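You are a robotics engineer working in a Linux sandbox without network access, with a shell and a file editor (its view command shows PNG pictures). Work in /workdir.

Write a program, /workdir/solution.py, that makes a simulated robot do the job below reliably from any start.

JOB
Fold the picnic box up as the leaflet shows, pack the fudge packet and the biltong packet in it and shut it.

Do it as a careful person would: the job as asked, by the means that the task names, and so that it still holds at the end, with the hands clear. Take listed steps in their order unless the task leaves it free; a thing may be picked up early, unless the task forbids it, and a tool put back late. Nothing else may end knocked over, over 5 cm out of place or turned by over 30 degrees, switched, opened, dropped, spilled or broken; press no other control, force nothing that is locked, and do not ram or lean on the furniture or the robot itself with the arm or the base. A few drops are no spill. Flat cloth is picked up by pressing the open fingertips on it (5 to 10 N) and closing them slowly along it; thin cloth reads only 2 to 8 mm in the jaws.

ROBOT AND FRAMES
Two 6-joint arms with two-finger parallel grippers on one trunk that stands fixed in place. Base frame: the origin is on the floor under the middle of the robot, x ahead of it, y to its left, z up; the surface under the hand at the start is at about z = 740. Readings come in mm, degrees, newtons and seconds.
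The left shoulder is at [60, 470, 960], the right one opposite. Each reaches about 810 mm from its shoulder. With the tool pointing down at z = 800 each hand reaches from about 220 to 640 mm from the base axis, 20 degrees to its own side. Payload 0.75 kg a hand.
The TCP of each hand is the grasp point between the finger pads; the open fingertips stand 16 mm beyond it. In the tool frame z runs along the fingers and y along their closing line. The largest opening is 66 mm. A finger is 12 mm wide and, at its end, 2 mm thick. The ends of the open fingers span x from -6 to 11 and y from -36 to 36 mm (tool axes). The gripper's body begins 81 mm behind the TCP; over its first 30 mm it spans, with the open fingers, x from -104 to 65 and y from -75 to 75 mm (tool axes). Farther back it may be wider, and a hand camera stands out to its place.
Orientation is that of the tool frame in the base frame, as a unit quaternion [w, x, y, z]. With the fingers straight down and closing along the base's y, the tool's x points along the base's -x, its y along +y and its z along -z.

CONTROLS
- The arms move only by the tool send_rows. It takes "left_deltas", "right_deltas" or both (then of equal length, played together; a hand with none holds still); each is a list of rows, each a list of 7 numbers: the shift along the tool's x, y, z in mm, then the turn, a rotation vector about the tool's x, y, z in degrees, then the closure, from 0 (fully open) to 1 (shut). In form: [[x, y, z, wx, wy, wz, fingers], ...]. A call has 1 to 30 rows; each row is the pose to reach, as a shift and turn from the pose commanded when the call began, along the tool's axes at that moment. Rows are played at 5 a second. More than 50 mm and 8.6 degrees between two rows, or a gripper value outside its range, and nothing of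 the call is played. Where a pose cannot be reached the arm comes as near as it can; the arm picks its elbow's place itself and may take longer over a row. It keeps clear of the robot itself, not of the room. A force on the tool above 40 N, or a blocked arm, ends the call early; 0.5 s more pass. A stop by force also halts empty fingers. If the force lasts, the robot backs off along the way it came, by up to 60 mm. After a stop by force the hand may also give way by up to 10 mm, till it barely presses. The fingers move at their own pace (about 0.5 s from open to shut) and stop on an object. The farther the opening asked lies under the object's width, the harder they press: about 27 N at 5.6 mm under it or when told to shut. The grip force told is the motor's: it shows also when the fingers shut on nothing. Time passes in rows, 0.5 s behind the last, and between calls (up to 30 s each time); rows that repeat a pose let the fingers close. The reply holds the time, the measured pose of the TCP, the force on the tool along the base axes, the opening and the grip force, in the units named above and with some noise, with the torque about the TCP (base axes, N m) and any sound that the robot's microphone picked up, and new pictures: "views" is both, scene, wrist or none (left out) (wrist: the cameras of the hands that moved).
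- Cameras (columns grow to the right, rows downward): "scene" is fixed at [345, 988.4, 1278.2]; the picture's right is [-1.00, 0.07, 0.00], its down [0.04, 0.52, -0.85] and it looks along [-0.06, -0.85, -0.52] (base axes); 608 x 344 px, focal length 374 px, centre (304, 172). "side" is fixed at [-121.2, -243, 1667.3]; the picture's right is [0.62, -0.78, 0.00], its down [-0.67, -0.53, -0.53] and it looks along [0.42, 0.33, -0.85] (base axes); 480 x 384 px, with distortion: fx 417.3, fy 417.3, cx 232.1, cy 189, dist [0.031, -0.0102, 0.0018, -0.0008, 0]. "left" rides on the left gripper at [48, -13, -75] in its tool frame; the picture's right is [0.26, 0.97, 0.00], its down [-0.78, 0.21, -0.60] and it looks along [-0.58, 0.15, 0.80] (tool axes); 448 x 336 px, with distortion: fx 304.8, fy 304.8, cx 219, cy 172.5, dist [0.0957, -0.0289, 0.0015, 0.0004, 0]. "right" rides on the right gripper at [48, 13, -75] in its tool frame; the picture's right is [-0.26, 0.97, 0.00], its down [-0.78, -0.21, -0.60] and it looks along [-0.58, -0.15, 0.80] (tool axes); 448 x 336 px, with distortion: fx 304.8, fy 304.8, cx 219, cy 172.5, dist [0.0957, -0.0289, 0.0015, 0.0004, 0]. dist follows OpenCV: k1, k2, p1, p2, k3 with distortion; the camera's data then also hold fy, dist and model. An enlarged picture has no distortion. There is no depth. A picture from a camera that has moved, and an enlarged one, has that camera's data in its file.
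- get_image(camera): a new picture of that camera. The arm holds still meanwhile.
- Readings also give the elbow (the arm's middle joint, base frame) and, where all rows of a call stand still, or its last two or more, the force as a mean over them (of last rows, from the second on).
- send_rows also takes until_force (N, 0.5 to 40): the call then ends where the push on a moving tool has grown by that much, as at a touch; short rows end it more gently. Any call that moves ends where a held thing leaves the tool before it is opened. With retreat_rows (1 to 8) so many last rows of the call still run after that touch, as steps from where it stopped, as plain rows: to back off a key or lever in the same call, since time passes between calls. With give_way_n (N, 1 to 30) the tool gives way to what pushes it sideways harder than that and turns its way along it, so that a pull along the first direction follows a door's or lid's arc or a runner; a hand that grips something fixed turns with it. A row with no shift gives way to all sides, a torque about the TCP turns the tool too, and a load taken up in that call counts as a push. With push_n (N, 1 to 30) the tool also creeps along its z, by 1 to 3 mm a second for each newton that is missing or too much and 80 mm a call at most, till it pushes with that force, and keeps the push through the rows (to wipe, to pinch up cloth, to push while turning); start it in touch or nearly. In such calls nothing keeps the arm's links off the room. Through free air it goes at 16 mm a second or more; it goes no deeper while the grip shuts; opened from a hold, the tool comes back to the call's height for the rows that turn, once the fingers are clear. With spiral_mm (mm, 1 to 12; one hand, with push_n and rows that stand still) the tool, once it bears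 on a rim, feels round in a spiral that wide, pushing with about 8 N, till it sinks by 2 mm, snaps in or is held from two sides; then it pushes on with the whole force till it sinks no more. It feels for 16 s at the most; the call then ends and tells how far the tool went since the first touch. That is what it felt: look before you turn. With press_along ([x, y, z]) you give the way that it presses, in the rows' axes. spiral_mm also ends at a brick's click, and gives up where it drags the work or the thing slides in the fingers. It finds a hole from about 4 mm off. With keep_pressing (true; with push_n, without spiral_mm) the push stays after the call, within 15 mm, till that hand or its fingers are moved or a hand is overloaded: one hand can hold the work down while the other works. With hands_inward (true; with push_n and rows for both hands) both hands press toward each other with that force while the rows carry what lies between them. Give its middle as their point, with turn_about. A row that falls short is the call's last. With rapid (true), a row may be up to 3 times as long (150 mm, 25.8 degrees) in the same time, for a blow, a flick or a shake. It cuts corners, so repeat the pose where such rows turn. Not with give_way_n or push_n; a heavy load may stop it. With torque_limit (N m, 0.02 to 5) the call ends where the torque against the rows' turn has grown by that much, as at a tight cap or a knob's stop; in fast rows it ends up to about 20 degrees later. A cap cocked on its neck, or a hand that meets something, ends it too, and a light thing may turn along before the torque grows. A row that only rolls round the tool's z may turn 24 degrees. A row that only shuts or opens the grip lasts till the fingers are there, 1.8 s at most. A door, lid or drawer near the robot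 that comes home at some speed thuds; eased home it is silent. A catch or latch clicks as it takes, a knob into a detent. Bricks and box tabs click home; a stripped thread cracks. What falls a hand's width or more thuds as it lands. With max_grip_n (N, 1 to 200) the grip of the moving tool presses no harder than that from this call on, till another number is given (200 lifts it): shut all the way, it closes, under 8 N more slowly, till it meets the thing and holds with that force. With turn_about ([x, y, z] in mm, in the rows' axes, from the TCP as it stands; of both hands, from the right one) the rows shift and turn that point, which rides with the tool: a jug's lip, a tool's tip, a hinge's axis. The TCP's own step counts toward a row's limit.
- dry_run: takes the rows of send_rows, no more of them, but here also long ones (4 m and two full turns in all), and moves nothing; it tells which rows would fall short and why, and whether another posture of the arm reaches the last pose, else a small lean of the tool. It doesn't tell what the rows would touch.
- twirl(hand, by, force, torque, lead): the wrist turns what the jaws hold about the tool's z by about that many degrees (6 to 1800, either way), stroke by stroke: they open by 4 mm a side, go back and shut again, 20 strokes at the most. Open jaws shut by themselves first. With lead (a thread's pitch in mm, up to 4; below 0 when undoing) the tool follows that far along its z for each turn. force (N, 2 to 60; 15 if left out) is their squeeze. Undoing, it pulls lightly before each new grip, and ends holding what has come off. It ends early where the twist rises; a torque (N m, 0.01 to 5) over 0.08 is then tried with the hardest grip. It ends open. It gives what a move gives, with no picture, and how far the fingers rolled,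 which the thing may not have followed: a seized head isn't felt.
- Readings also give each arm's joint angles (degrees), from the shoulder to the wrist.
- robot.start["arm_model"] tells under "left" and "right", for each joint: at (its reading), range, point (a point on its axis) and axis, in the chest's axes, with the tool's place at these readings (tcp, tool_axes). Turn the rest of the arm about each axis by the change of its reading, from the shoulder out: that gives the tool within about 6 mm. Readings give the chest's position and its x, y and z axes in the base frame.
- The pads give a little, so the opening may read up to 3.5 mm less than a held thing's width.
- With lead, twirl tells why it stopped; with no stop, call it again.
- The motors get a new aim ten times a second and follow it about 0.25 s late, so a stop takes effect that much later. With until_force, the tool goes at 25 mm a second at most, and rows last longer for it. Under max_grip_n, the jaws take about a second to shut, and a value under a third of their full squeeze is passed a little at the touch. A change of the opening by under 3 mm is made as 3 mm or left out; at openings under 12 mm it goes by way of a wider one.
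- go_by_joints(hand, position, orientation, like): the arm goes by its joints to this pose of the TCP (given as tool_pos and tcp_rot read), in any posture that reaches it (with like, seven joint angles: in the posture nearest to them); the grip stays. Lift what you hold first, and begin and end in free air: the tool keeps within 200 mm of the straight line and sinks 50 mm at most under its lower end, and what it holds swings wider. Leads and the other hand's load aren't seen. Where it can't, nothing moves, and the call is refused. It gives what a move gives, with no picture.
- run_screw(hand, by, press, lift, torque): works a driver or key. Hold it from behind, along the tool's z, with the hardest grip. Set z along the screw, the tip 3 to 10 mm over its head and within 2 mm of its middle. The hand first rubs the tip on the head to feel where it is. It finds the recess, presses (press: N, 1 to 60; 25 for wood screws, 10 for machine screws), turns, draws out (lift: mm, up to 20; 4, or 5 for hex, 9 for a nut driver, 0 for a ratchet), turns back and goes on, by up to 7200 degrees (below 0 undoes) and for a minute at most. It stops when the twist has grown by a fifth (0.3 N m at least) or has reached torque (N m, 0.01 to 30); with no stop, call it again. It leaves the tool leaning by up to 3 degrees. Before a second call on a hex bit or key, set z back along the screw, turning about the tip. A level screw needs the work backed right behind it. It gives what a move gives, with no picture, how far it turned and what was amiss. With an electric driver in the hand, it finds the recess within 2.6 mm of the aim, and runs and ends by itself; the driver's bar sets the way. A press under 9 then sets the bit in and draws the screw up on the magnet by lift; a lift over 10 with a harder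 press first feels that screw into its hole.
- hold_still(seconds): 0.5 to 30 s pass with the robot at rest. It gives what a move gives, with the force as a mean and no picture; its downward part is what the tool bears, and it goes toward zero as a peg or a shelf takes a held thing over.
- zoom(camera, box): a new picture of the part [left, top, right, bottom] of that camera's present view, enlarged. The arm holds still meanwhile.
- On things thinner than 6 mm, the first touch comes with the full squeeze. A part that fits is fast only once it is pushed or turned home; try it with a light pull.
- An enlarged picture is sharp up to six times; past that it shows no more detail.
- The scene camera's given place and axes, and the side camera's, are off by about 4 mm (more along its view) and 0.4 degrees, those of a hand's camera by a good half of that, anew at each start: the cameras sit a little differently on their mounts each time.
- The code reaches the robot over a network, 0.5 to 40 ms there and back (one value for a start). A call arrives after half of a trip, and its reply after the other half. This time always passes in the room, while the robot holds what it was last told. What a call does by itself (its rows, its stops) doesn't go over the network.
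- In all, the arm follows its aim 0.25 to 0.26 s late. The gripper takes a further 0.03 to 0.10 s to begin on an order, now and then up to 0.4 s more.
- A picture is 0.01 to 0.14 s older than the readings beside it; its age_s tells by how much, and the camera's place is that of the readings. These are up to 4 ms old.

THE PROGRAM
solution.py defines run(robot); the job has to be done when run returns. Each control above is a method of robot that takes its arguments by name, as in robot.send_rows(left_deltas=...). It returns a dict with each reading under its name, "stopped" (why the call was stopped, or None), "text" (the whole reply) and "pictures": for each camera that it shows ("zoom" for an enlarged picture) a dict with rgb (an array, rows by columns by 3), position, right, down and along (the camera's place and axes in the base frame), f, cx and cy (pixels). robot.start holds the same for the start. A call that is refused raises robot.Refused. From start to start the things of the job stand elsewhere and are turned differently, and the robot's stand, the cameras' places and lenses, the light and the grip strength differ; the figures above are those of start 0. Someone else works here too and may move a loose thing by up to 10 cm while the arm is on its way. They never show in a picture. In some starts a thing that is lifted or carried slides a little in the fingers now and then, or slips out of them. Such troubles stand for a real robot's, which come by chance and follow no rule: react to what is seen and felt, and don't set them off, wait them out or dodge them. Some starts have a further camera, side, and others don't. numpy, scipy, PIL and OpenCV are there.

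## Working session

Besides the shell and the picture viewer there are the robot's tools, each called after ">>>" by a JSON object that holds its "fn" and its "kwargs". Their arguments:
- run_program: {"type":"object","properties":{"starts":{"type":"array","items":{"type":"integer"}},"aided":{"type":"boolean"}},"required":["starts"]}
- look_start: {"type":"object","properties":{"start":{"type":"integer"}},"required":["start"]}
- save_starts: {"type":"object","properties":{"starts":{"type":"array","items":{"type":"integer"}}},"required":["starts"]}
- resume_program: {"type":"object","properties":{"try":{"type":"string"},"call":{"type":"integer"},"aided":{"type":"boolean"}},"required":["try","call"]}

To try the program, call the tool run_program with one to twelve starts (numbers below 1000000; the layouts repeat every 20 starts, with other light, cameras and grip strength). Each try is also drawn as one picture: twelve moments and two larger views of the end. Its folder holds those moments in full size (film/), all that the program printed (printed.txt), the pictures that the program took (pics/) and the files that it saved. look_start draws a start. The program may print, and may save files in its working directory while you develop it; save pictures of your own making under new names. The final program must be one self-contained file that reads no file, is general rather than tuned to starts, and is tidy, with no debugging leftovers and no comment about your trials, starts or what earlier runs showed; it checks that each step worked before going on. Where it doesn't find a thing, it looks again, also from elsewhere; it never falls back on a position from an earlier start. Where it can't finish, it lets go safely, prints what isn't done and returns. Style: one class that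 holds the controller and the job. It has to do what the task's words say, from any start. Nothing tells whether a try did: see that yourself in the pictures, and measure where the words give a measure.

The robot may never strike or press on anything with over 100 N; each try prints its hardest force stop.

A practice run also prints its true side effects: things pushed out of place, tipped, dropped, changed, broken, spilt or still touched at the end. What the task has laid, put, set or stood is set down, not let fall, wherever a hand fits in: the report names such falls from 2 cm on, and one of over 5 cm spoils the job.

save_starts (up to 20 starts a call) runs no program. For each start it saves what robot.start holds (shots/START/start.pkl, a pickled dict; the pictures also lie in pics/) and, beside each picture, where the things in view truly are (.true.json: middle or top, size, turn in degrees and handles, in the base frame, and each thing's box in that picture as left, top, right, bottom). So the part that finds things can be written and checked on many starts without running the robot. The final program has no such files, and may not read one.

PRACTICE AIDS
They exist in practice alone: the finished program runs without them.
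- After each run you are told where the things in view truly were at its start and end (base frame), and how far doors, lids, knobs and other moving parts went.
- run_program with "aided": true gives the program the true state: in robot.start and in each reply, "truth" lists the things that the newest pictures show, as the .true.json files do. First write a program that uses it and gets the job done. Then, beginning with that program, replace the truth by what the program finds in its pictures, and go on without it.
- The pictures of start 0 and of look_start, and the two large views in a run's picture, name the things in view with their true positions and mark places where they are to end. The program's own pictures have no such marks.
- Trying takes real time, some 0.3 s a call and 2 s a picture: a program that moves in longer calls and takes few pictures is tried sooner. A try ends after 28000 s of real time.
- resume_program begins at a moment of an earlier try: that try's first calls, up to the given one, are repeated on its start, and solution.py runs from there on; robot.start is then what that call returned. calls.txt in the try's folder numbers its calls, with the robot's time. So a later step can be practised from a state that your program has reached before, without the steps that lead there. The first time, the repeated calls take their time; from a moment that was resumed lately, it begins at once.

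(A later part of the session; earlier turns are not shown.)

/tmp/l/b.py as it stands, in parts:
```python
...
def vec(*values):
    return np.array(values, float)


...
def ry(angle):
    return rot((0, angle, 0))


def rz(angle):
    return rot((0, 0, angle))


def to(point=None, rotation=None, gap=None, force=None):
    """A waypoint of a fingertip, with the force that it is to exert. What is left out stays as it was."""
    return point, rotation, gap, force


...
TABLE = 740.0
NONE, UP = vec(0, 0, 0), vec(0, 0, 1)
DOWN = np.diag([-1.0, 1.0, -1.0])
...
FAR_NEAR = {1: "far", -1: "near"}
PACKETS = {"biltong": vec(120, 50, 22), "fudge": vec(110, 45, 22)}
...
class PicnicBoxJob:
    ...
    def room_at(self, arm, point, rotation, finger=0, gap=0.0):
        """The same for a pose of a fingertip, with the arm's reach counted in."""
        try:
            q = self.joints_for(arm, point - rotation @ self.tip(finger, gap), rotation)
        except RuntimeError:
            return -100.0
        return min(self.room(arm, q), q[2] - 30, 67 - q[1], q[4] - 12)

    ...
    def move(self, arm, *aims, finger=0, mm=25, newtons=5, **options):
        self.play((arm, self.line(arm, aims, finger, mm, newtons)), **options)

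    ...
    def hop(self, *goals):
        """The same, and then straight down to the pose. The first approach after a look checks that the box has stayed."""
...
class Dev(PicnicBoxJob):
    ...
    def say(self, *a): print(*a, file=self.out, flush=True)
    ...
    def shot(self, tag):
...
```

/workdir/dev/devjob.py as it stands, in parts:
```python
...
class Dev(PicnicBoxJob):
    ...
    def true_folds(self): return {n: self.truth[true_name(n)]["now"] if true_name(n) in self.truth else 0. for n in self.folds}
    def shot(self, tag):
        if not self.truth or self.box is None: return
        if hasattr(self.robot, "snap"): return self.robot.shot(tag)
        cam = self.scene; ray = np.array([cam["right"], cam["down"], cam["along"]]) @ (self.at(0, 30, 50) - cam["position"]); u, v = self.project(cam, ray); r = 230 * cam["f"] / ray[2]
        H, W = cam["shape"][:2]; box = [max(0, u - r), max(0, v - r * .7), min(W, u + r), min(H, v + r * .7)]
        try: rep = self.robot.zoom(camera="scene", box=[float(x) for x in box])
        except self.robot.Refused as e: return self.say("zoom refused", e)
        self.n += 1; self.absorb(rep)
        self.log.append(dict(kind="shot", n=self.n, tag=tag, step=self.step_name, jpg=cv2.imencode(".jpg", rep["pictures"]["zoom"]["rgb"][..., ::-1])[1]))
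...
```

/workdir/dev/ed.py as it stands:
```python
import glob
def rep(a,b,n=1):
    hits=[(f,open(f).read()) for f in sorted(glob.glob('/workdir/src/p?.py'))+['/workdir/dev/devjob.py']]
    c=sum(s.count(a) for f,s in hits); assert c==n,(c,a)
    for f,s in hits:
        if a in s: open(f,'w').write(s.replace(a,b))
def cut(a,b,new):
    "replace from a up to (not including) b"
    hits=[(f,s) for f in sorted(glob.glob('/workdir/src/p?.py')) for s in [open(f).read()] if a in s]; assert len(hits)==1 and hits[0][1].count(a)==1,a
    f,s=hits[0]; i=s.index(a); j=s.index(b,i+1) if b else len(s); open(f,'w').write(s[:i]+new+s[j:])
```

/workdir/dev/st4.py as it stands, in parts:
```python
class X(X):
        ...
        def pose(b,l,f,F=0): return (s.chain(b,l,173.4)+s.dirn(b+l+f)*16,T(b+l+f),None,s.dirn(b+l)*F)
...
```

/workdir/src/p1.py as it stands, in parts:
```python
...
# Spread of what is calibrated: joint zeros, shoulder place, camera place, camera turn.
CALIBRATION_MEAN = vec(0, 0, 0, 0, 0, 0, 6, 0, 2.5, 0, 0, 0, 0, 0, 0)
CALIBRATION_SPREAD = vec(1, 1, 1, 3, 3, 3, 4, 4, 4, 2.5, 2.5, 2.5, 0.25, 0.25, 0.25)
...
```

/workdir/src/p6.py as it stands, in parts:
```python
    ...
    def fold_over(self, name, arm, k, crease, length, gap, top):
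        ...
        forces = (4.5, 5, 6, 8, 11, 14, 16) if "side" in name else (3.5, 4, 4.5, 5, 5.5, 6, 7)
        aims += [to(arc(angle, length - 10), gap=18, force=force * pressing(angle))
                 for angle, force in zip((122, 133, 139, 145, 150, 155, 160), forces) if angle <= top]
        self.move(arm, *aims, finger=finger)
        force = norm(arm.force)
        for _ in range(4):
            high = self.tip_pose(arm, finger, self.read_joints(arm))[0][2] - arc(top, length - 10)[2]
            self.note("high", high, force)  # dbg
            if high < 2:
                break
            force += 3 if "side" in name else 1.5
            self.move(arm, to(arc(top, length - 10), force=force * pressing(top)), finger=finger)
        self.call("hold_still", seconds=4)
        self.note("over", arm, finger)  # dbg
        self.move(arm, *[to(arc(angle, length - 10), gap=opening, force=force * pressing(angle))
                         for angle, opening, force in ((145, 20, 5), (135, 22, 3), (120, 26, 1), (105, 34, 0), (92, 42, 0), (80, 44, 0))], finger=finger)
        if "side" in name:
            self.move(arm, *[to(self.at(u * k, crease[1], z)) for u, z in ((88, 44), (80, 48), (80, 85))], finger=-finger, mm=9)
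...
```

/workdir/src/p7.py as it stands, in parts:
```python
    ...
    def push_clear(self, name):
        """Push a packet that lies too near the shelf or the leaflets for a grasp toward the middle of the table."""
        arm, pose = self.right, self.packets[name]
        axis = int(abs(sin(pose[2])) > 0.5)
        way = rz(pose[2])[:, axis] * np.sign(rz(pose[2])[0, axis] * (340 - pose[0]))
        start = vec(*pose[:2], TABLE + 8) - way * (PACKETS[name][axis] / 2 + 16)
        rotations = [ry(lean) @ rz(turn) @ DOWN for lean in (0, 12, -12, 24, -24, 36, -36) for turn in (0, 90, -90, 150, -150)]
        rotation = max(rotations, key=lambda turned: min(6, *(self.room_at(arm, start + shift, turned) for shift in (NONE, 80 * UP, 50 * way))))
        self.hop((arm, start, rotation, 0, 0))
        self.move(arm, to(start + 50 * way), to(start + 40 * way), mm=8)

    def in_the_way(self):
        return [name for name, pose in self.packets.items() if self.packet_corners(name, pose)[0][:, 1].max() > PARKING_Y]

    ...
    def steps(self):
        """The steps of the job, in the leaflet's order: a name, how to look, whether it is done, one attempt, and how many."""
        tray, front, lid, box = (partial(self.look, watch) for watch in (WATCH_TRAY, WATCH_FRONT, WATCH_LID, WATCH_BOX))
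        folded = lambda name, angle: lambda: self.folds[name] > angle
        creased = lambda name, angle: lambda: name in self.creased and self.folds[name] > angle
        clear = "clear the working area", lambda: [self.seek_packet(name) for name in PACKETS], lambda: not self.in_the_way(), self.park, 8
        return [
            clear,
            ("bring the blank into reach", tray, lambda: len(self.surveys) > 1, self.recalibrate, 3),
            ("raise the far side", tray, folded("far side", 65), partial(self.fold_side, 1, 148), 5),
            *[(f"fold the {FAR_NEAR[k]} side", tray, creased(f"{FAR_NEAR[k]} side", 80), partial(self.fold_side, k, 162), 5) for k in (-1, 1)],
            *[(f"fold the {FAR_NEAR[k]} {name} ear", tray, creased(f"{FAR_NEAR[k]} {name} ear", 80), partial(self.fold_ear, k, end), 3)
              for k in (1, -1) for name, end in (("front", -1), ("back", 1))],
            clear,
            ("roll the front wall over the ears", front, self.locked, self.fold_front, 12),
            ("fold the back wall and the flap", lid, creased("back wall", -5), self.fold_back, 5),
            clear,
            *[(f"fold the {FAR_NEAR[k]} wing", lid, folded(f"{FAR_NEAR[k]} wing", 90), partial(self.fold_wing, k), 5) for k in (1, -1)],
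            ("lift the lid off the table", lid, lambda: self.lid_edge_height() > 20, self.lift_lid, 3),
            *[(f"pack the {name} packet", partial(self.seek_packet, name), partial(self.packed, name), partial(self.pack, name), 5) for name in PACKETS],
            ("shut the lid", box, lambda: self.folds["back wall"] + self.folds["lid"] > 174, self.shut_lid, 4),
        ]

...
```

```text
truly, parts that move: picnic box left side turns from 90 (shut) to 0 (open) degrees: -0 at the start, -0 to -0 on the way, -0 at the end; picnic box front wall turns from 90 (shut) to 0 (open) degrees: -0 at the start, -0 to -0 on the way, -0 at the end; picnic box left front ear turns from 90 (shut) to 0 (open) degrees: -0 at the start, -0 to -0 on the way, -0 at the end; picnic box wall top turns from 90 (shut) to 0 (open) degrees: -0 at the start, -0 to -0 on the way, -0 at the end; picnic box inner wall turns from 90 (shut) to 0 (open) degrees: 0 at the start, 0 to 0 on the way, 0 at the end; picnic box back wall turns from 90 (shut) to 0 (open) degrees: -0 at the start, -0 to -0 on the way, -0 at the end; picnic box left back ear turns from 90 (shut) to 0 (open) degrees: 0 at the start, 0 to 0 on the way, 0 at the end; picnic box right side turns from 90 (shut) to 0 (open) degrees: 0 at the start, 0 to 0 on the way, 0 at the end
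Traceback (most recent call last):
  File "solution.py", line 1546, in run
    job.shot("end"); b = job.true_box(False)
    ~~~~~~~~^^^^^^^
  File "solution.py", line 1479, in shot
    if hasattr(self.robot, "snap"): return self.robot.shot(tag)
                                           ~~~~~~~~~~~~~~~^^^^^
TypeError: Robot.__getattr__.<locals>.call() takes 0 positional arguments but 1 was given

start 19: the program crashed; ended at 50 s after 19 calls; force stops 0; side effects: none; picture: runs/052_start19/film.png
truly, at the start (base frame, mm): picnic box middle [365.0, 109.0, 741.0], turned 34.0 degrees; fudge packet middle [371.0, -221.0, 751.0], turned 112.0 degrees; picnic box inside top [364.0, 111.0, 743.0], turned 34.0 degrees; biltong packet middle [483.0, -143.0, 751.0], turned -59.0 degrees; picnic box back wall middle [299.0, 208.0, 741.0], turned to -0.0 degrees (shut 90.0, open 0.0); picnic box left side middle [271.0, 46.0, 741.0], turned to 0.0 degrees (shut 90.0, open 0.0); picnic box left back ear middle [206.0, 144.0, 741.0], turned to 0.0 degrees (shut 90.0, open 0.0); picnic box right side middle [459.0, 172.0, 741.0], turned to -0.0 degrees (shut 90.0, open 0.0); picnic box right back ear middle [393.0, 270.0, 741.0], turned to 0.0 degrees (shut 90.0, open 0.0); picnic box lid middle [236.0, 302.0, 741.0], turned to -0.0 degrees (shut 90.0, open 0.0); picnic box front wall middle [431.0, 11.0, 741.0], turned to -0.0 degrees (shut 90.0, open 0.0); picnic box left lid wing middle [149.0, 247.0, 741.0], turned to 0.0 degrees (shut 90.0, open 0.0); picnic box left front ear middle [336.0, -51.0, 741.0], turned to -0.0 degrees (shut 90.0, open 0.0); picnic box wall top middle [447.0, -14.0, 741.0], turned to -0.0 degrees (shut 90.0, open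 0.0); picnic box right lid wing middle [320.0, 362.0, 741.0], turned to 0.0 degrees (shut 90.0, open 0.0); picnic box right front ear middle [524.0, 75.0, 741.0], turned to -0.0 degrees (shut 90.0, open 0.0)
truly, at the end (base frame, mm): picnic box middle [365.0, 109.0, 741.0], turned 34.0 degrees; fudge packet middle [371.0, -221.0, 751.0], turned 112.0 degrees; picnic box inside top [364.0, 111.0, 743.0], turned 34.0 degrees; biltong packet middle [483.0, -143.0, 751.0], turned -59.0 degrees; picnic box inner wall middle [464.0, -38.0, 741.0], turned to -0.0 degrees (shut 90.0, open 0.0); picnic box wall top middle [447.0, -14.0, 741.0], turned to -0.0 degrees (shut 90.0, open 0.0); picnic box front wall middle [431.0, 11.0, 741.0], turned to -0.0 degrees (shut 90.0, open 0.0); picnic box left front ear middle [336.0, -51.0, 741.0], turned to -0.0 degrees (shut 90.0, open 0.0); soap mould leaflet middle [676.0, -76.0, 873.0], turned 90.0 degrees; picnic box right front ear middle [524.0, 75.0, 741.0], turned to -0.0 degrees (shut 90.0, open 0.0); picnic box left side middle [271.0, 46.0, 741.0], turned to 0.0 degrees (shut 90.0, open 0.0); picnic box right lid wing middle [320.0, 362.0, 741.0], turned to 0.0 degrees (shut 90.0, open 0.0); picnic box right side middle [459.0, 172.0, 741.0], turned to -0.0 degrees (shut 90.0, open 0.0); picnic box right back ear middle [393.0, 270.0, 741.0], turned to 0.0 degrees (shut 90.0, open 0.0); picnic box lid middle [236.0, 302.0, 741.0], turned to -0.0 degrees (shut 90.0, open 0.0); picnic box lid flap middle [176.0, 392.0, 741.0], turned to 0.0 degrees (shut 90.0, open 0.0)
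truly, parts that move: picnic box back wall turns from 90 (shut) to 0 (open) degrees: -0 at the start, -0 to -0 on the way, -0 at the end; picnic box left side turns from 90 (shut) to 0 (open) degrees: 0 at the start, 0 to 0 on the way, 0 at the end; picnic box left back ear turns from 90 (shut) to 0 (open) degrees: 0 at the start, 0 to 0 on the way, 0 at the end; picnic box right side turns from 90 (shut) to 0 (open) degrees: -0 at the start, -0 to -0 on the way, -0 at the end; picnic box right back ear turns from 90 (shut) to 0 (open) degrees: 0 at the start, 0 to 0 on the way, 0 at the end; picnic box lid turns from 90 (shut) to 0 (open) degrees: -0 at the start, -0 to -0 on the way, -0 at the end; picnic box front wall turns from 90 (shut) to 0 (open) degrees: -0 at the start, -0 to -0 on the way, -0 at the end; picnic box left lid wing turns from 90 (shut) to 0 (open) degrees: 0 at the start, 0 to 0 on the way, 0 at the end
Traceback (most recent call last):
  File "solution.py", line 1546, in run
    job.shot("end"); b = job.true_box(False)
    ~~~~~~~~^^^^^^^
  File "solution.py", line 1479, in shot
    if hasattr(self.robot, "snap"): return self.robot.shot(tag)
                                           ~~~~~~~~~~~~~~~^^^^^
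TypeError: Robot.__getattr__.<locals>.call() takes 0 positional arguments but 1 was given
```

```bash
cd /workdir; sed -i 's/if hasattr(self.robot, "snap"): return self.robot.shot(tag)/if "rb" in globals(): return self.robot.shot(tag)/' dev/devjob.py
for s in 0 8; do echo == $s; grep -v "engaged\|released\|moved\|^  \|Trace" runs/052_start$s/out.txt | cut -c1-230; done; grep -h "calibrated\|^table\|ERR" runs/052_start{1,2,3,5,7,11,12,15,17,19}/out.txt | cut -c1-150 | grep -v "^\[1[0-9]" | grep -v "^\[9" | cut -c1-110
```

```text
== 0
[8] t=24 calibrate [1.0 1.4 1.4 1.2 1.6 0.7 0.8 0.7 0.8 1.4] [320.7 200.0 -6.3]
calibrated True gauge [1.2 3.2 0.2] L [0.2 -0.0 -0.2 0.3 2.1 2.2 5.8 0.2 -2.2 -0.1 -2.3 2.1 0.1 0.1 0.1] R [-0.5 -0.1 0.0 1.8 1.4 1.0 6.2 -0.2 2.3 0.8 0.8 -0.9 -0.1 0.1 0.0]
[8] t=24 packet biltong [353.0 -193.0 -80.0] 22275.2 ERR [-1.1 -1.1 0.8] z 751.0 tilt 0
[8] t=24 packet fudge [229.8 -142.0 84.0] 26147.5 ERR [-1.0 -0.7 -0.2] z 751.0 tilt 0
table 480.0 135.0 -345.0
[8] t=24 real=61 STEP clear the working area |  [0.0 0.0 0.0]
[9] t=31 packet biltong [353.1 -194.0 -80.2] 5217.2 ERR [-1.0 -2.1 0.6] z 751.0 tilt 0
[10] t=33 packet fudge [229.8 -143.8 84.0] 4893.6 ERR [-1.0 -2.5 -0.2] z 751.0 tilt 0
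[15] STOP stopped in row 1 (right hand): the force on the tool passed its limit at 41 N (the readings are from after the stop); the commanded pose is now the measured one
RuntimeError: stopped in row 1 (right hand): the force on the tool passed its limit at 41 N (the readings are from after the stop); the commanded pose is now the measured one

During handling of the above exception, another exception occurred:

TypeError: Robot.__getattr__.<locals>.call() takes 0 positional arguments but 1 was given
== 8
[8] t=25 calibrate [0.8 1.2 0.9 1.3 0.9 1.4 0.5 0.9 0.6 1.1 0.4] [266.2 78.1 12.5]
calibrated True gauge [7.3 2.5 0.2] L [-0.3 0.0 0.2 1.2 -0.6 -0.9 5.1 -0.9 -1.3 -1.5 -0.3 2.1 -0.1 0.1 0.1] R [-0.6 0.3 0.4 2.4 -1.4 -3.4 6.9 0.9 4.8 0.6 1.2 -1.2 -0.1 -0.1 -0.1]
[8] t=25 packet biltong [387.0 -285.0 -66.0] 23316.9 ERR [-0.4 -0.5 -0.2] z 751.0 tilt 0
[8] t=25 packet fudge [241.9 -256.6 -68.0] 23651.1 ERR [-0.4 -0.6 -0.2] z 751.0 tilt 0
table 486.0 140.0 -395.0
[8] t=25 real=62 STEP clear the working area |  [0.0 0.0 0.0]
[9] t=31 packet biltong [386.1 -284.1 -66.0] 5729.1 ERR [-1.3 0.4 -0.2] z 751.0 tilt 0
[10] t=33 packet fudge [240.9 -255.6 -68.0] 5896.4 ERR [-1.4 0.4 -0.2] z 751.0 tilt 0
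[10] t=33 real=76 STEP bring the blank into reach |  [0.0 0.0 0.0]
[11] t=35 fit 0 ([266.0 78.3 12.5] 92 0.0 [0.2 0.3 0.1])
[11] look ok [266.0 78.3 12.5] err [-0.3 0.2 0.0]  | true 
[11] t=35 station [266.0 78.3 12.5] -13.6 [300.0 100.0 7.0] 15.0 |  [0.3 -0.2 -0.0]
[12] t=39 missing 0.0
[12] t=39 missing 0.0
[13] t=41 missing 0.0
[13] t=41 missing 0.0
[25] t=57 fit 0 ([285.3 87.9 12.5] 102 0.0 [0.2 0.3 0.1])
[25] look ok [285.3 87.9 12.5] err [-0.9 -0.2 -0.0]  | true 
[25] t=57 station [285.3 87.9 12.5] 5.3 [300.0 100.0 7.0] 15.0 |  [0.9 0.2 0.0]
[26] t=61 missing 0.0
[26] t=61 missing 0.0
[27] t=62 missing 0.0
[27] t=62 missing 0.0
[39] t=78 fit 0 ([295.0 95.9 9.6] 92 94.5 [0.2 0.2 0.1])
[39] look ok [295.0 95.9 9.6] err [-0.2 -0.3 0.0]  | true 
[42] t=91 calibrate [1.1 1.3 0.8 1.2 1.8 1.2] [294.4 95.6 9.5]
calibrated True gauge [6.4 1.7 0.1] L [-0.3 0.1 0.3 1.2 -0.7 -0.9 5.1 -0.5 -0.4 -1.8 -0.4 2.7 -0.1 0.1 0.1] R [-0.6 0.4 0.4 2.4 -1.4 -3.4 6.9 0.5 4.6 0.8 1.2 -1.3 -0.2 -0.0 -0.1]
[43] t=94 fit 0 ([294.3 95.8 9.6] 85 40.5 [0.2 0.3 0.1])
[43] look ok [294.3 95.8 9.6] err [-0.1 0.2 0.1]  | true 
[43] t=94 real=235 STEP raise the far side |  [0.1 -0.2 -0.1]
[44] t=96 missing 0.0
[45] t=98 missing 0.0
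[54] t=111 stroke 0 40 9 L + [53.2 47.9 37.6] - [110.9 46.2 32.1] err [-17.2 -2.5 -2.4] F [3.1 -4.0 -1.2] gap 58.0 gf 0.0 | fs:5 [0.1 0.8 0.2]
[58] t=117 stroke 0 40 9 L + [65.7 52.2 37.7] - [124.2 51.4 33.0] err [-5.5 3.6 -1.5] F [6.4 -4.6 -4.5] gap 58.7 gf 2.0 | fs:46 [-0.9 0.8 0.5]
[62] t=124 stroke 12 60 5 L + [45.0 50.3 40.4] - [103.2 48.8 35.5] err [-11.5 0.7 -2.2] F [6.4 -4.6 -4.9] gap 58.5 gf 1.7 | fs:70 [0.1 0.8 0.5]
[63] t=126 high 6.3 8.0 | fs:140 fbe:-10 ffe:-10 [0.1 0.8 0.5]
[64] t=127 high 3.4 11.0 | fs:145 fbe:-21 ffe:-21 [0.1 0.8 0.5]
[65] t=128 high 1.1 14.0 | fs:148 fbe:-31 ffe:-31 [0.1 0.8 0.8]
TypeError: Robot.__getattr__.<locals>.call() takes 0 positional arguments but 1 was given
calibrated True gauge [0.1 -1.6 -0.2] L [0.3 0.2 -0.3 -1.2 1.9 2.1 6.3 -1.2 -0.6 1.1 1.5 -2.9 -0.0 0.0 0.0] R 
[8] t=24 packet biltong [395.9 -141.1 -62.0] 24570.3 ERR [-0.5 -0.4 -0.8] z 751.0 tilt 0
[8] t=24 packet fudge [290.0 -225.0 -78.0] 11461.3 ERR [-1.1 0.3 0.2] z 751.0 tilt 0
table 480.0 134.0 -349.0
calibrated True gauge [9.4 -0.5 0.0] L [0.9 0.2 -0.2 -3.3 -0.2 -3.9 6.8 1.7 0.6 0.0 -0.9 -2.7 0.1 -0.1 -0.1] R
[8] t=24 packet biltong [517.0 -43.8 72.0] 20816.2 ERR [-0.4 -0.4 -0.0] z 751.0 tilt 0
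[8] t=24 packet fudge [353.0 -33.3 74.0] 27954.7 ERR [-0.5 0.2 -0.0] z 751.0 tilt 0
table 589.0 230.0 -248.0
calibrated True gauge [6.9 0.3 0.4] L [1.4 -0.4 0.5 -3.4 0.5 2.1 7.5 -0.6 -0.3 -0.7 0.0 3.0 -0.1 0.1 0.1] R [0
[8] t=24 packet biltong [435.8 -137.0 52.0] 29384.6 ERR [-0.4 -0.6 0.6] z 751.0 tilt 0
[8] t=24 packet fudge [322.0 -134.5 -92.0] 21457.4 ERR [-0.2 -0.3 -0.4] z 751.0 tilt 0
table 536.0 180.0 -298.0
calibrated True gauge [3.7 -4.7 -0.3] L [-0.3 0.2 -0.5 -0.8 0.4 -1.6 5.3 -2.0 -3.0 0.2 1.2 0.9 -0.0 0.2 0.1] R
[8] t=24 packet biltong [420.5 -75.0 -2.0] 24199.0 ERR [-0.6 -0.1 -0.7] z 751.0 tilt 0
[8] t=24 packet fudge [257.0 -70.0 72.0] 32464.1 ERR [-1.1 0.1 -0.7] z 751.0 tilt 0
table 534.0 173.0 -253.0
calibrated True gauge [10.4 4.0 0.2] L [-0.6 0.1 -0.0 3.4 -0.4 0.8 7.0 -1.5 -2.9 -1.9 2.6 0.1 0.1 0.1 0.0] R [
[8] t=24 packet biltong [433.0 -112.0 -22.3] 30186.0 ERR [-0.1 -0.2 0.5] z 751.0 tilt 0
[8] t=24 packet fudge [281.9 -104.2 -50.0] 28521.3 ERR [-0.2 -0.7 -0.2] z 751.0 tilt 0
table 540.0 181.0 -295.0
calibrated True gauge [6.6 3.2 0.6] L [0.3 -0.3 0.6 0.6 0.1 0.2 6.2 -1.1 -0.2 0.2 -3.0 -0.1 -0.0 0.1 0.1] R [-
[8] t=24 packet biltong [385.0 -178.0 68.0] 24098.0 ERR [-1.1 -1.2 -0.6] z 751.0 tilt 0
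[8] t=24 packet fudge [270.0 -76.0 68.0] 32764.2 ERR [0.0 -0.9 -0.6] z 751.0 tilt 0
table 536.0 179.0 -295.0
calibrated True gauge [0.3 1.1 -0.0] L [-0.8 -0.2 0.9 2.8 -0.2 -2.9 4.6 -2.6 2.7 2.0 -0.7 -3.2 0.1 0.0 -0.0] R
[8] t=25 packet biltong [423.5 -257.1 -2.0] 22638.0 ERR [-0.7 -0.1 1.0] z 751.0 tilt 0
[8] t=25 packet fudge [304.0 -193.0 -94.0] 27842.4 ERR [-0.2 -1.1 0.0] z 751.0 tilt 0
table 580.0 221.0 -347.0
calibrated True gauge [4.9 3.6 0.5] L [-0.1 -0.1 0.4 1.6 0.2 0.5 5.6 -1.0 0.9 0.6 -2.7 -1.7 0.0 0.2 0.2] R [-0
[8] t=25 packet biltong [345.0 -353.4 45.5] 22584.7 ERR [-1.4 -1.7 0.0] z 751.0 tilt 0
[8] t=25 packet fudge [324.0 -222.0 24.0] 29738.4 ERR [-0.3 0.9 0.5] z 751.0 tilt 0
table 534.0 177.0 -444.0
calibrated True gauge [-1.5 -4.1 -0.8] L [1.3 0.6 -1.6 -5.0 3.8 0.9 8.5 -0.6 -0.8 1.8 -0.6 0.9 -0.1 0.2 0.1] R
[8] t=24 packet biltong [473.4 -298.7 -35.9] 17637.1 ERR [0.4 1.7 -0.2] z 751.0 tilt 0
[8] t=24 packet fudge [357.9 -177.0 73.8] 25043.8 ERR [1.3 0.8 1.5] z 751.0 tilt 0
table 629.0 268.0 -399.0
calibrated True gauge [10.0 0.9 -0.0] L [0.3 0.3 -0.6 -0.8 -0.3 2.6 6.6 -0.4 -1.1 0.4 1.0 -0.9 0.1 0.1 0.1] R 
[8] t=24 packet biltong [493.1 -142.0 -59.3] 26116.5 ERR [0.3 0.2 -0.3] z 751.0 tilt 0
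[8] t=24 packet fudge [381.3 -220.3 -66.0] 18146.4 ERR [0.6 -0.3 2.0] z 751.0 tilt 0
table 591.0 232.0 -297.0
```

```bash
cd /workdir; python3 - <<'EOF'
import sys; sys.path.insert(0,'/workdir/dev')
from ed import *
cut('''        start = vec(*pose[:2], TABLE + 8) - way''','''    def in_the_way(self):''','''        start = vec(*pose[:2], TABLE + 12) - way * (PACKETS[name][axis] / 2 + 20)
        rotations = [ry(lean) @ rz(turn) @ DOWN for lean in (0, 8, -8, 16, -16) for turn in (0, 180, 90, -90)]
        rotation = max(rotations, key=lambda turned: min(4, *(self.room_at(arm, start + shift, turned) for shift in (NONE, 80 * UP, 50 * way))))
        self.hop((arm, start, rotation, 0, 0))
        self.move(arm, to(start + 50 * way), to(start + 40 * way), mm=8)

''')
rep('CALIBRATION_MEAN = vec(0, 0, 0, 0, 0, 0, 6, 0, 2.5,','CALIBRATION_MEAN = vec(0, 0, 0, 0, 0, 0, 2, 0, 1,')
rep('partial(self.fold_side, 1, 148)','partial(self.fold_side, 1, 140)')
rep('''            if high < 2:
                break''','''            if high < 2 or top < 155:
                break''')
rep('''    def shot(self, tag):
''','''    def shot(self, tag):
        try: self.shot2(tag)
        except Exception as e: self.say("shot failed", repr(e))
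    def shot2(self, tag):
''')
rep('''folded(f"{FAR_NEAR[k]} wing", 90)''','''folded(f"{FAR_NEAR[k]} wing", 92)''')
EOF
grep -h "calibrated" runs/052_start*/out.txt | python3 -c "
import sys,re,numpy as np
A=np.array([[float(x) for x in re.findall(r'-?\d+\.\d',l)] for l in sys.stdin]); np.set_printoptions(precision=1,suppress=True,linewidth=200)
F=np.vstack([A[:,3:18],A[:,18:]]); print(A[:,:3].mean(0)); print(F.mean(0)); print(F.std(0))"
timeout 250 dev/l2 b '0' STOP_AT=3 >/dev/null 2>&1;  grep -v "missing\|engaged\|released\|fit\|moved" /tmp/l/b.txt | cut -c1-200 | tail -9
```

```text
[5.1 0.7 0.1]
[ 0.1  0.1  0.  -0.   0.1  0.   6.  -0.   1.3 -0.1 -0.3 -0.4  0.   0.   0. ]
[0.7 0.3 0.5 2.2 1.5 2.5 1.1 1.3 2.3 1.4 1.5 1.7 0.1 0.1 0.1]
[67] t=139 stroke 0 40 9 L + [69.4 49.8 38.9] - [127.6 49.8 34.7] err [-0.0 1.0 0.1] F [12.9 -11.2 -5.2] gap 58.4 gf 1.9 | fs:39 [0.6 1.2 0.0]
[71] t=146 stroke 12 60 5 L + [47.5 48.0 41.6] - [105.5 47.6 36.8] err [-8.1 -1.3 -1.0] F [10.8 -10.5 -5.2] gap 58.2 gf 1.1 | fs:69 [0.7 1.1 0.0]
[72] t=147 high 1.1 6.0 | fs:139 fbe:-5 ffe:-4 [0.7 1.1 0.1]
[73] t=151 over L + [35.2 48.5 32.2] - [53.6 48.5 30.9] err [-0.8 -0.4 0.1] F [3.0 2.7 12.0] gap 18.4 gf 1.7 | fs:140 fbe:-5 ffe:-4 [0.6 1.1 0.1]
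[78] look ok [292.8 69.9 8.4] err [-0.0 -0.0 -0.0]  | true fs:76
[78] t=161 real=47 STEP fold the near side | fs:76 [0.0 0.0 0.0]
END t=161 real=47 fs:76 [12.7 -299.9 11.0] [-57.7 -368.0 11.0]
47s real, 161s sim, peak 31 {'fudge packet|right finger-1': 7.4, 'biltong packet|right finger1': 5.6, 'biltong packet|right finger-1': 5.8, 'fudge packet|right finger1': 7.9}
near {}
```

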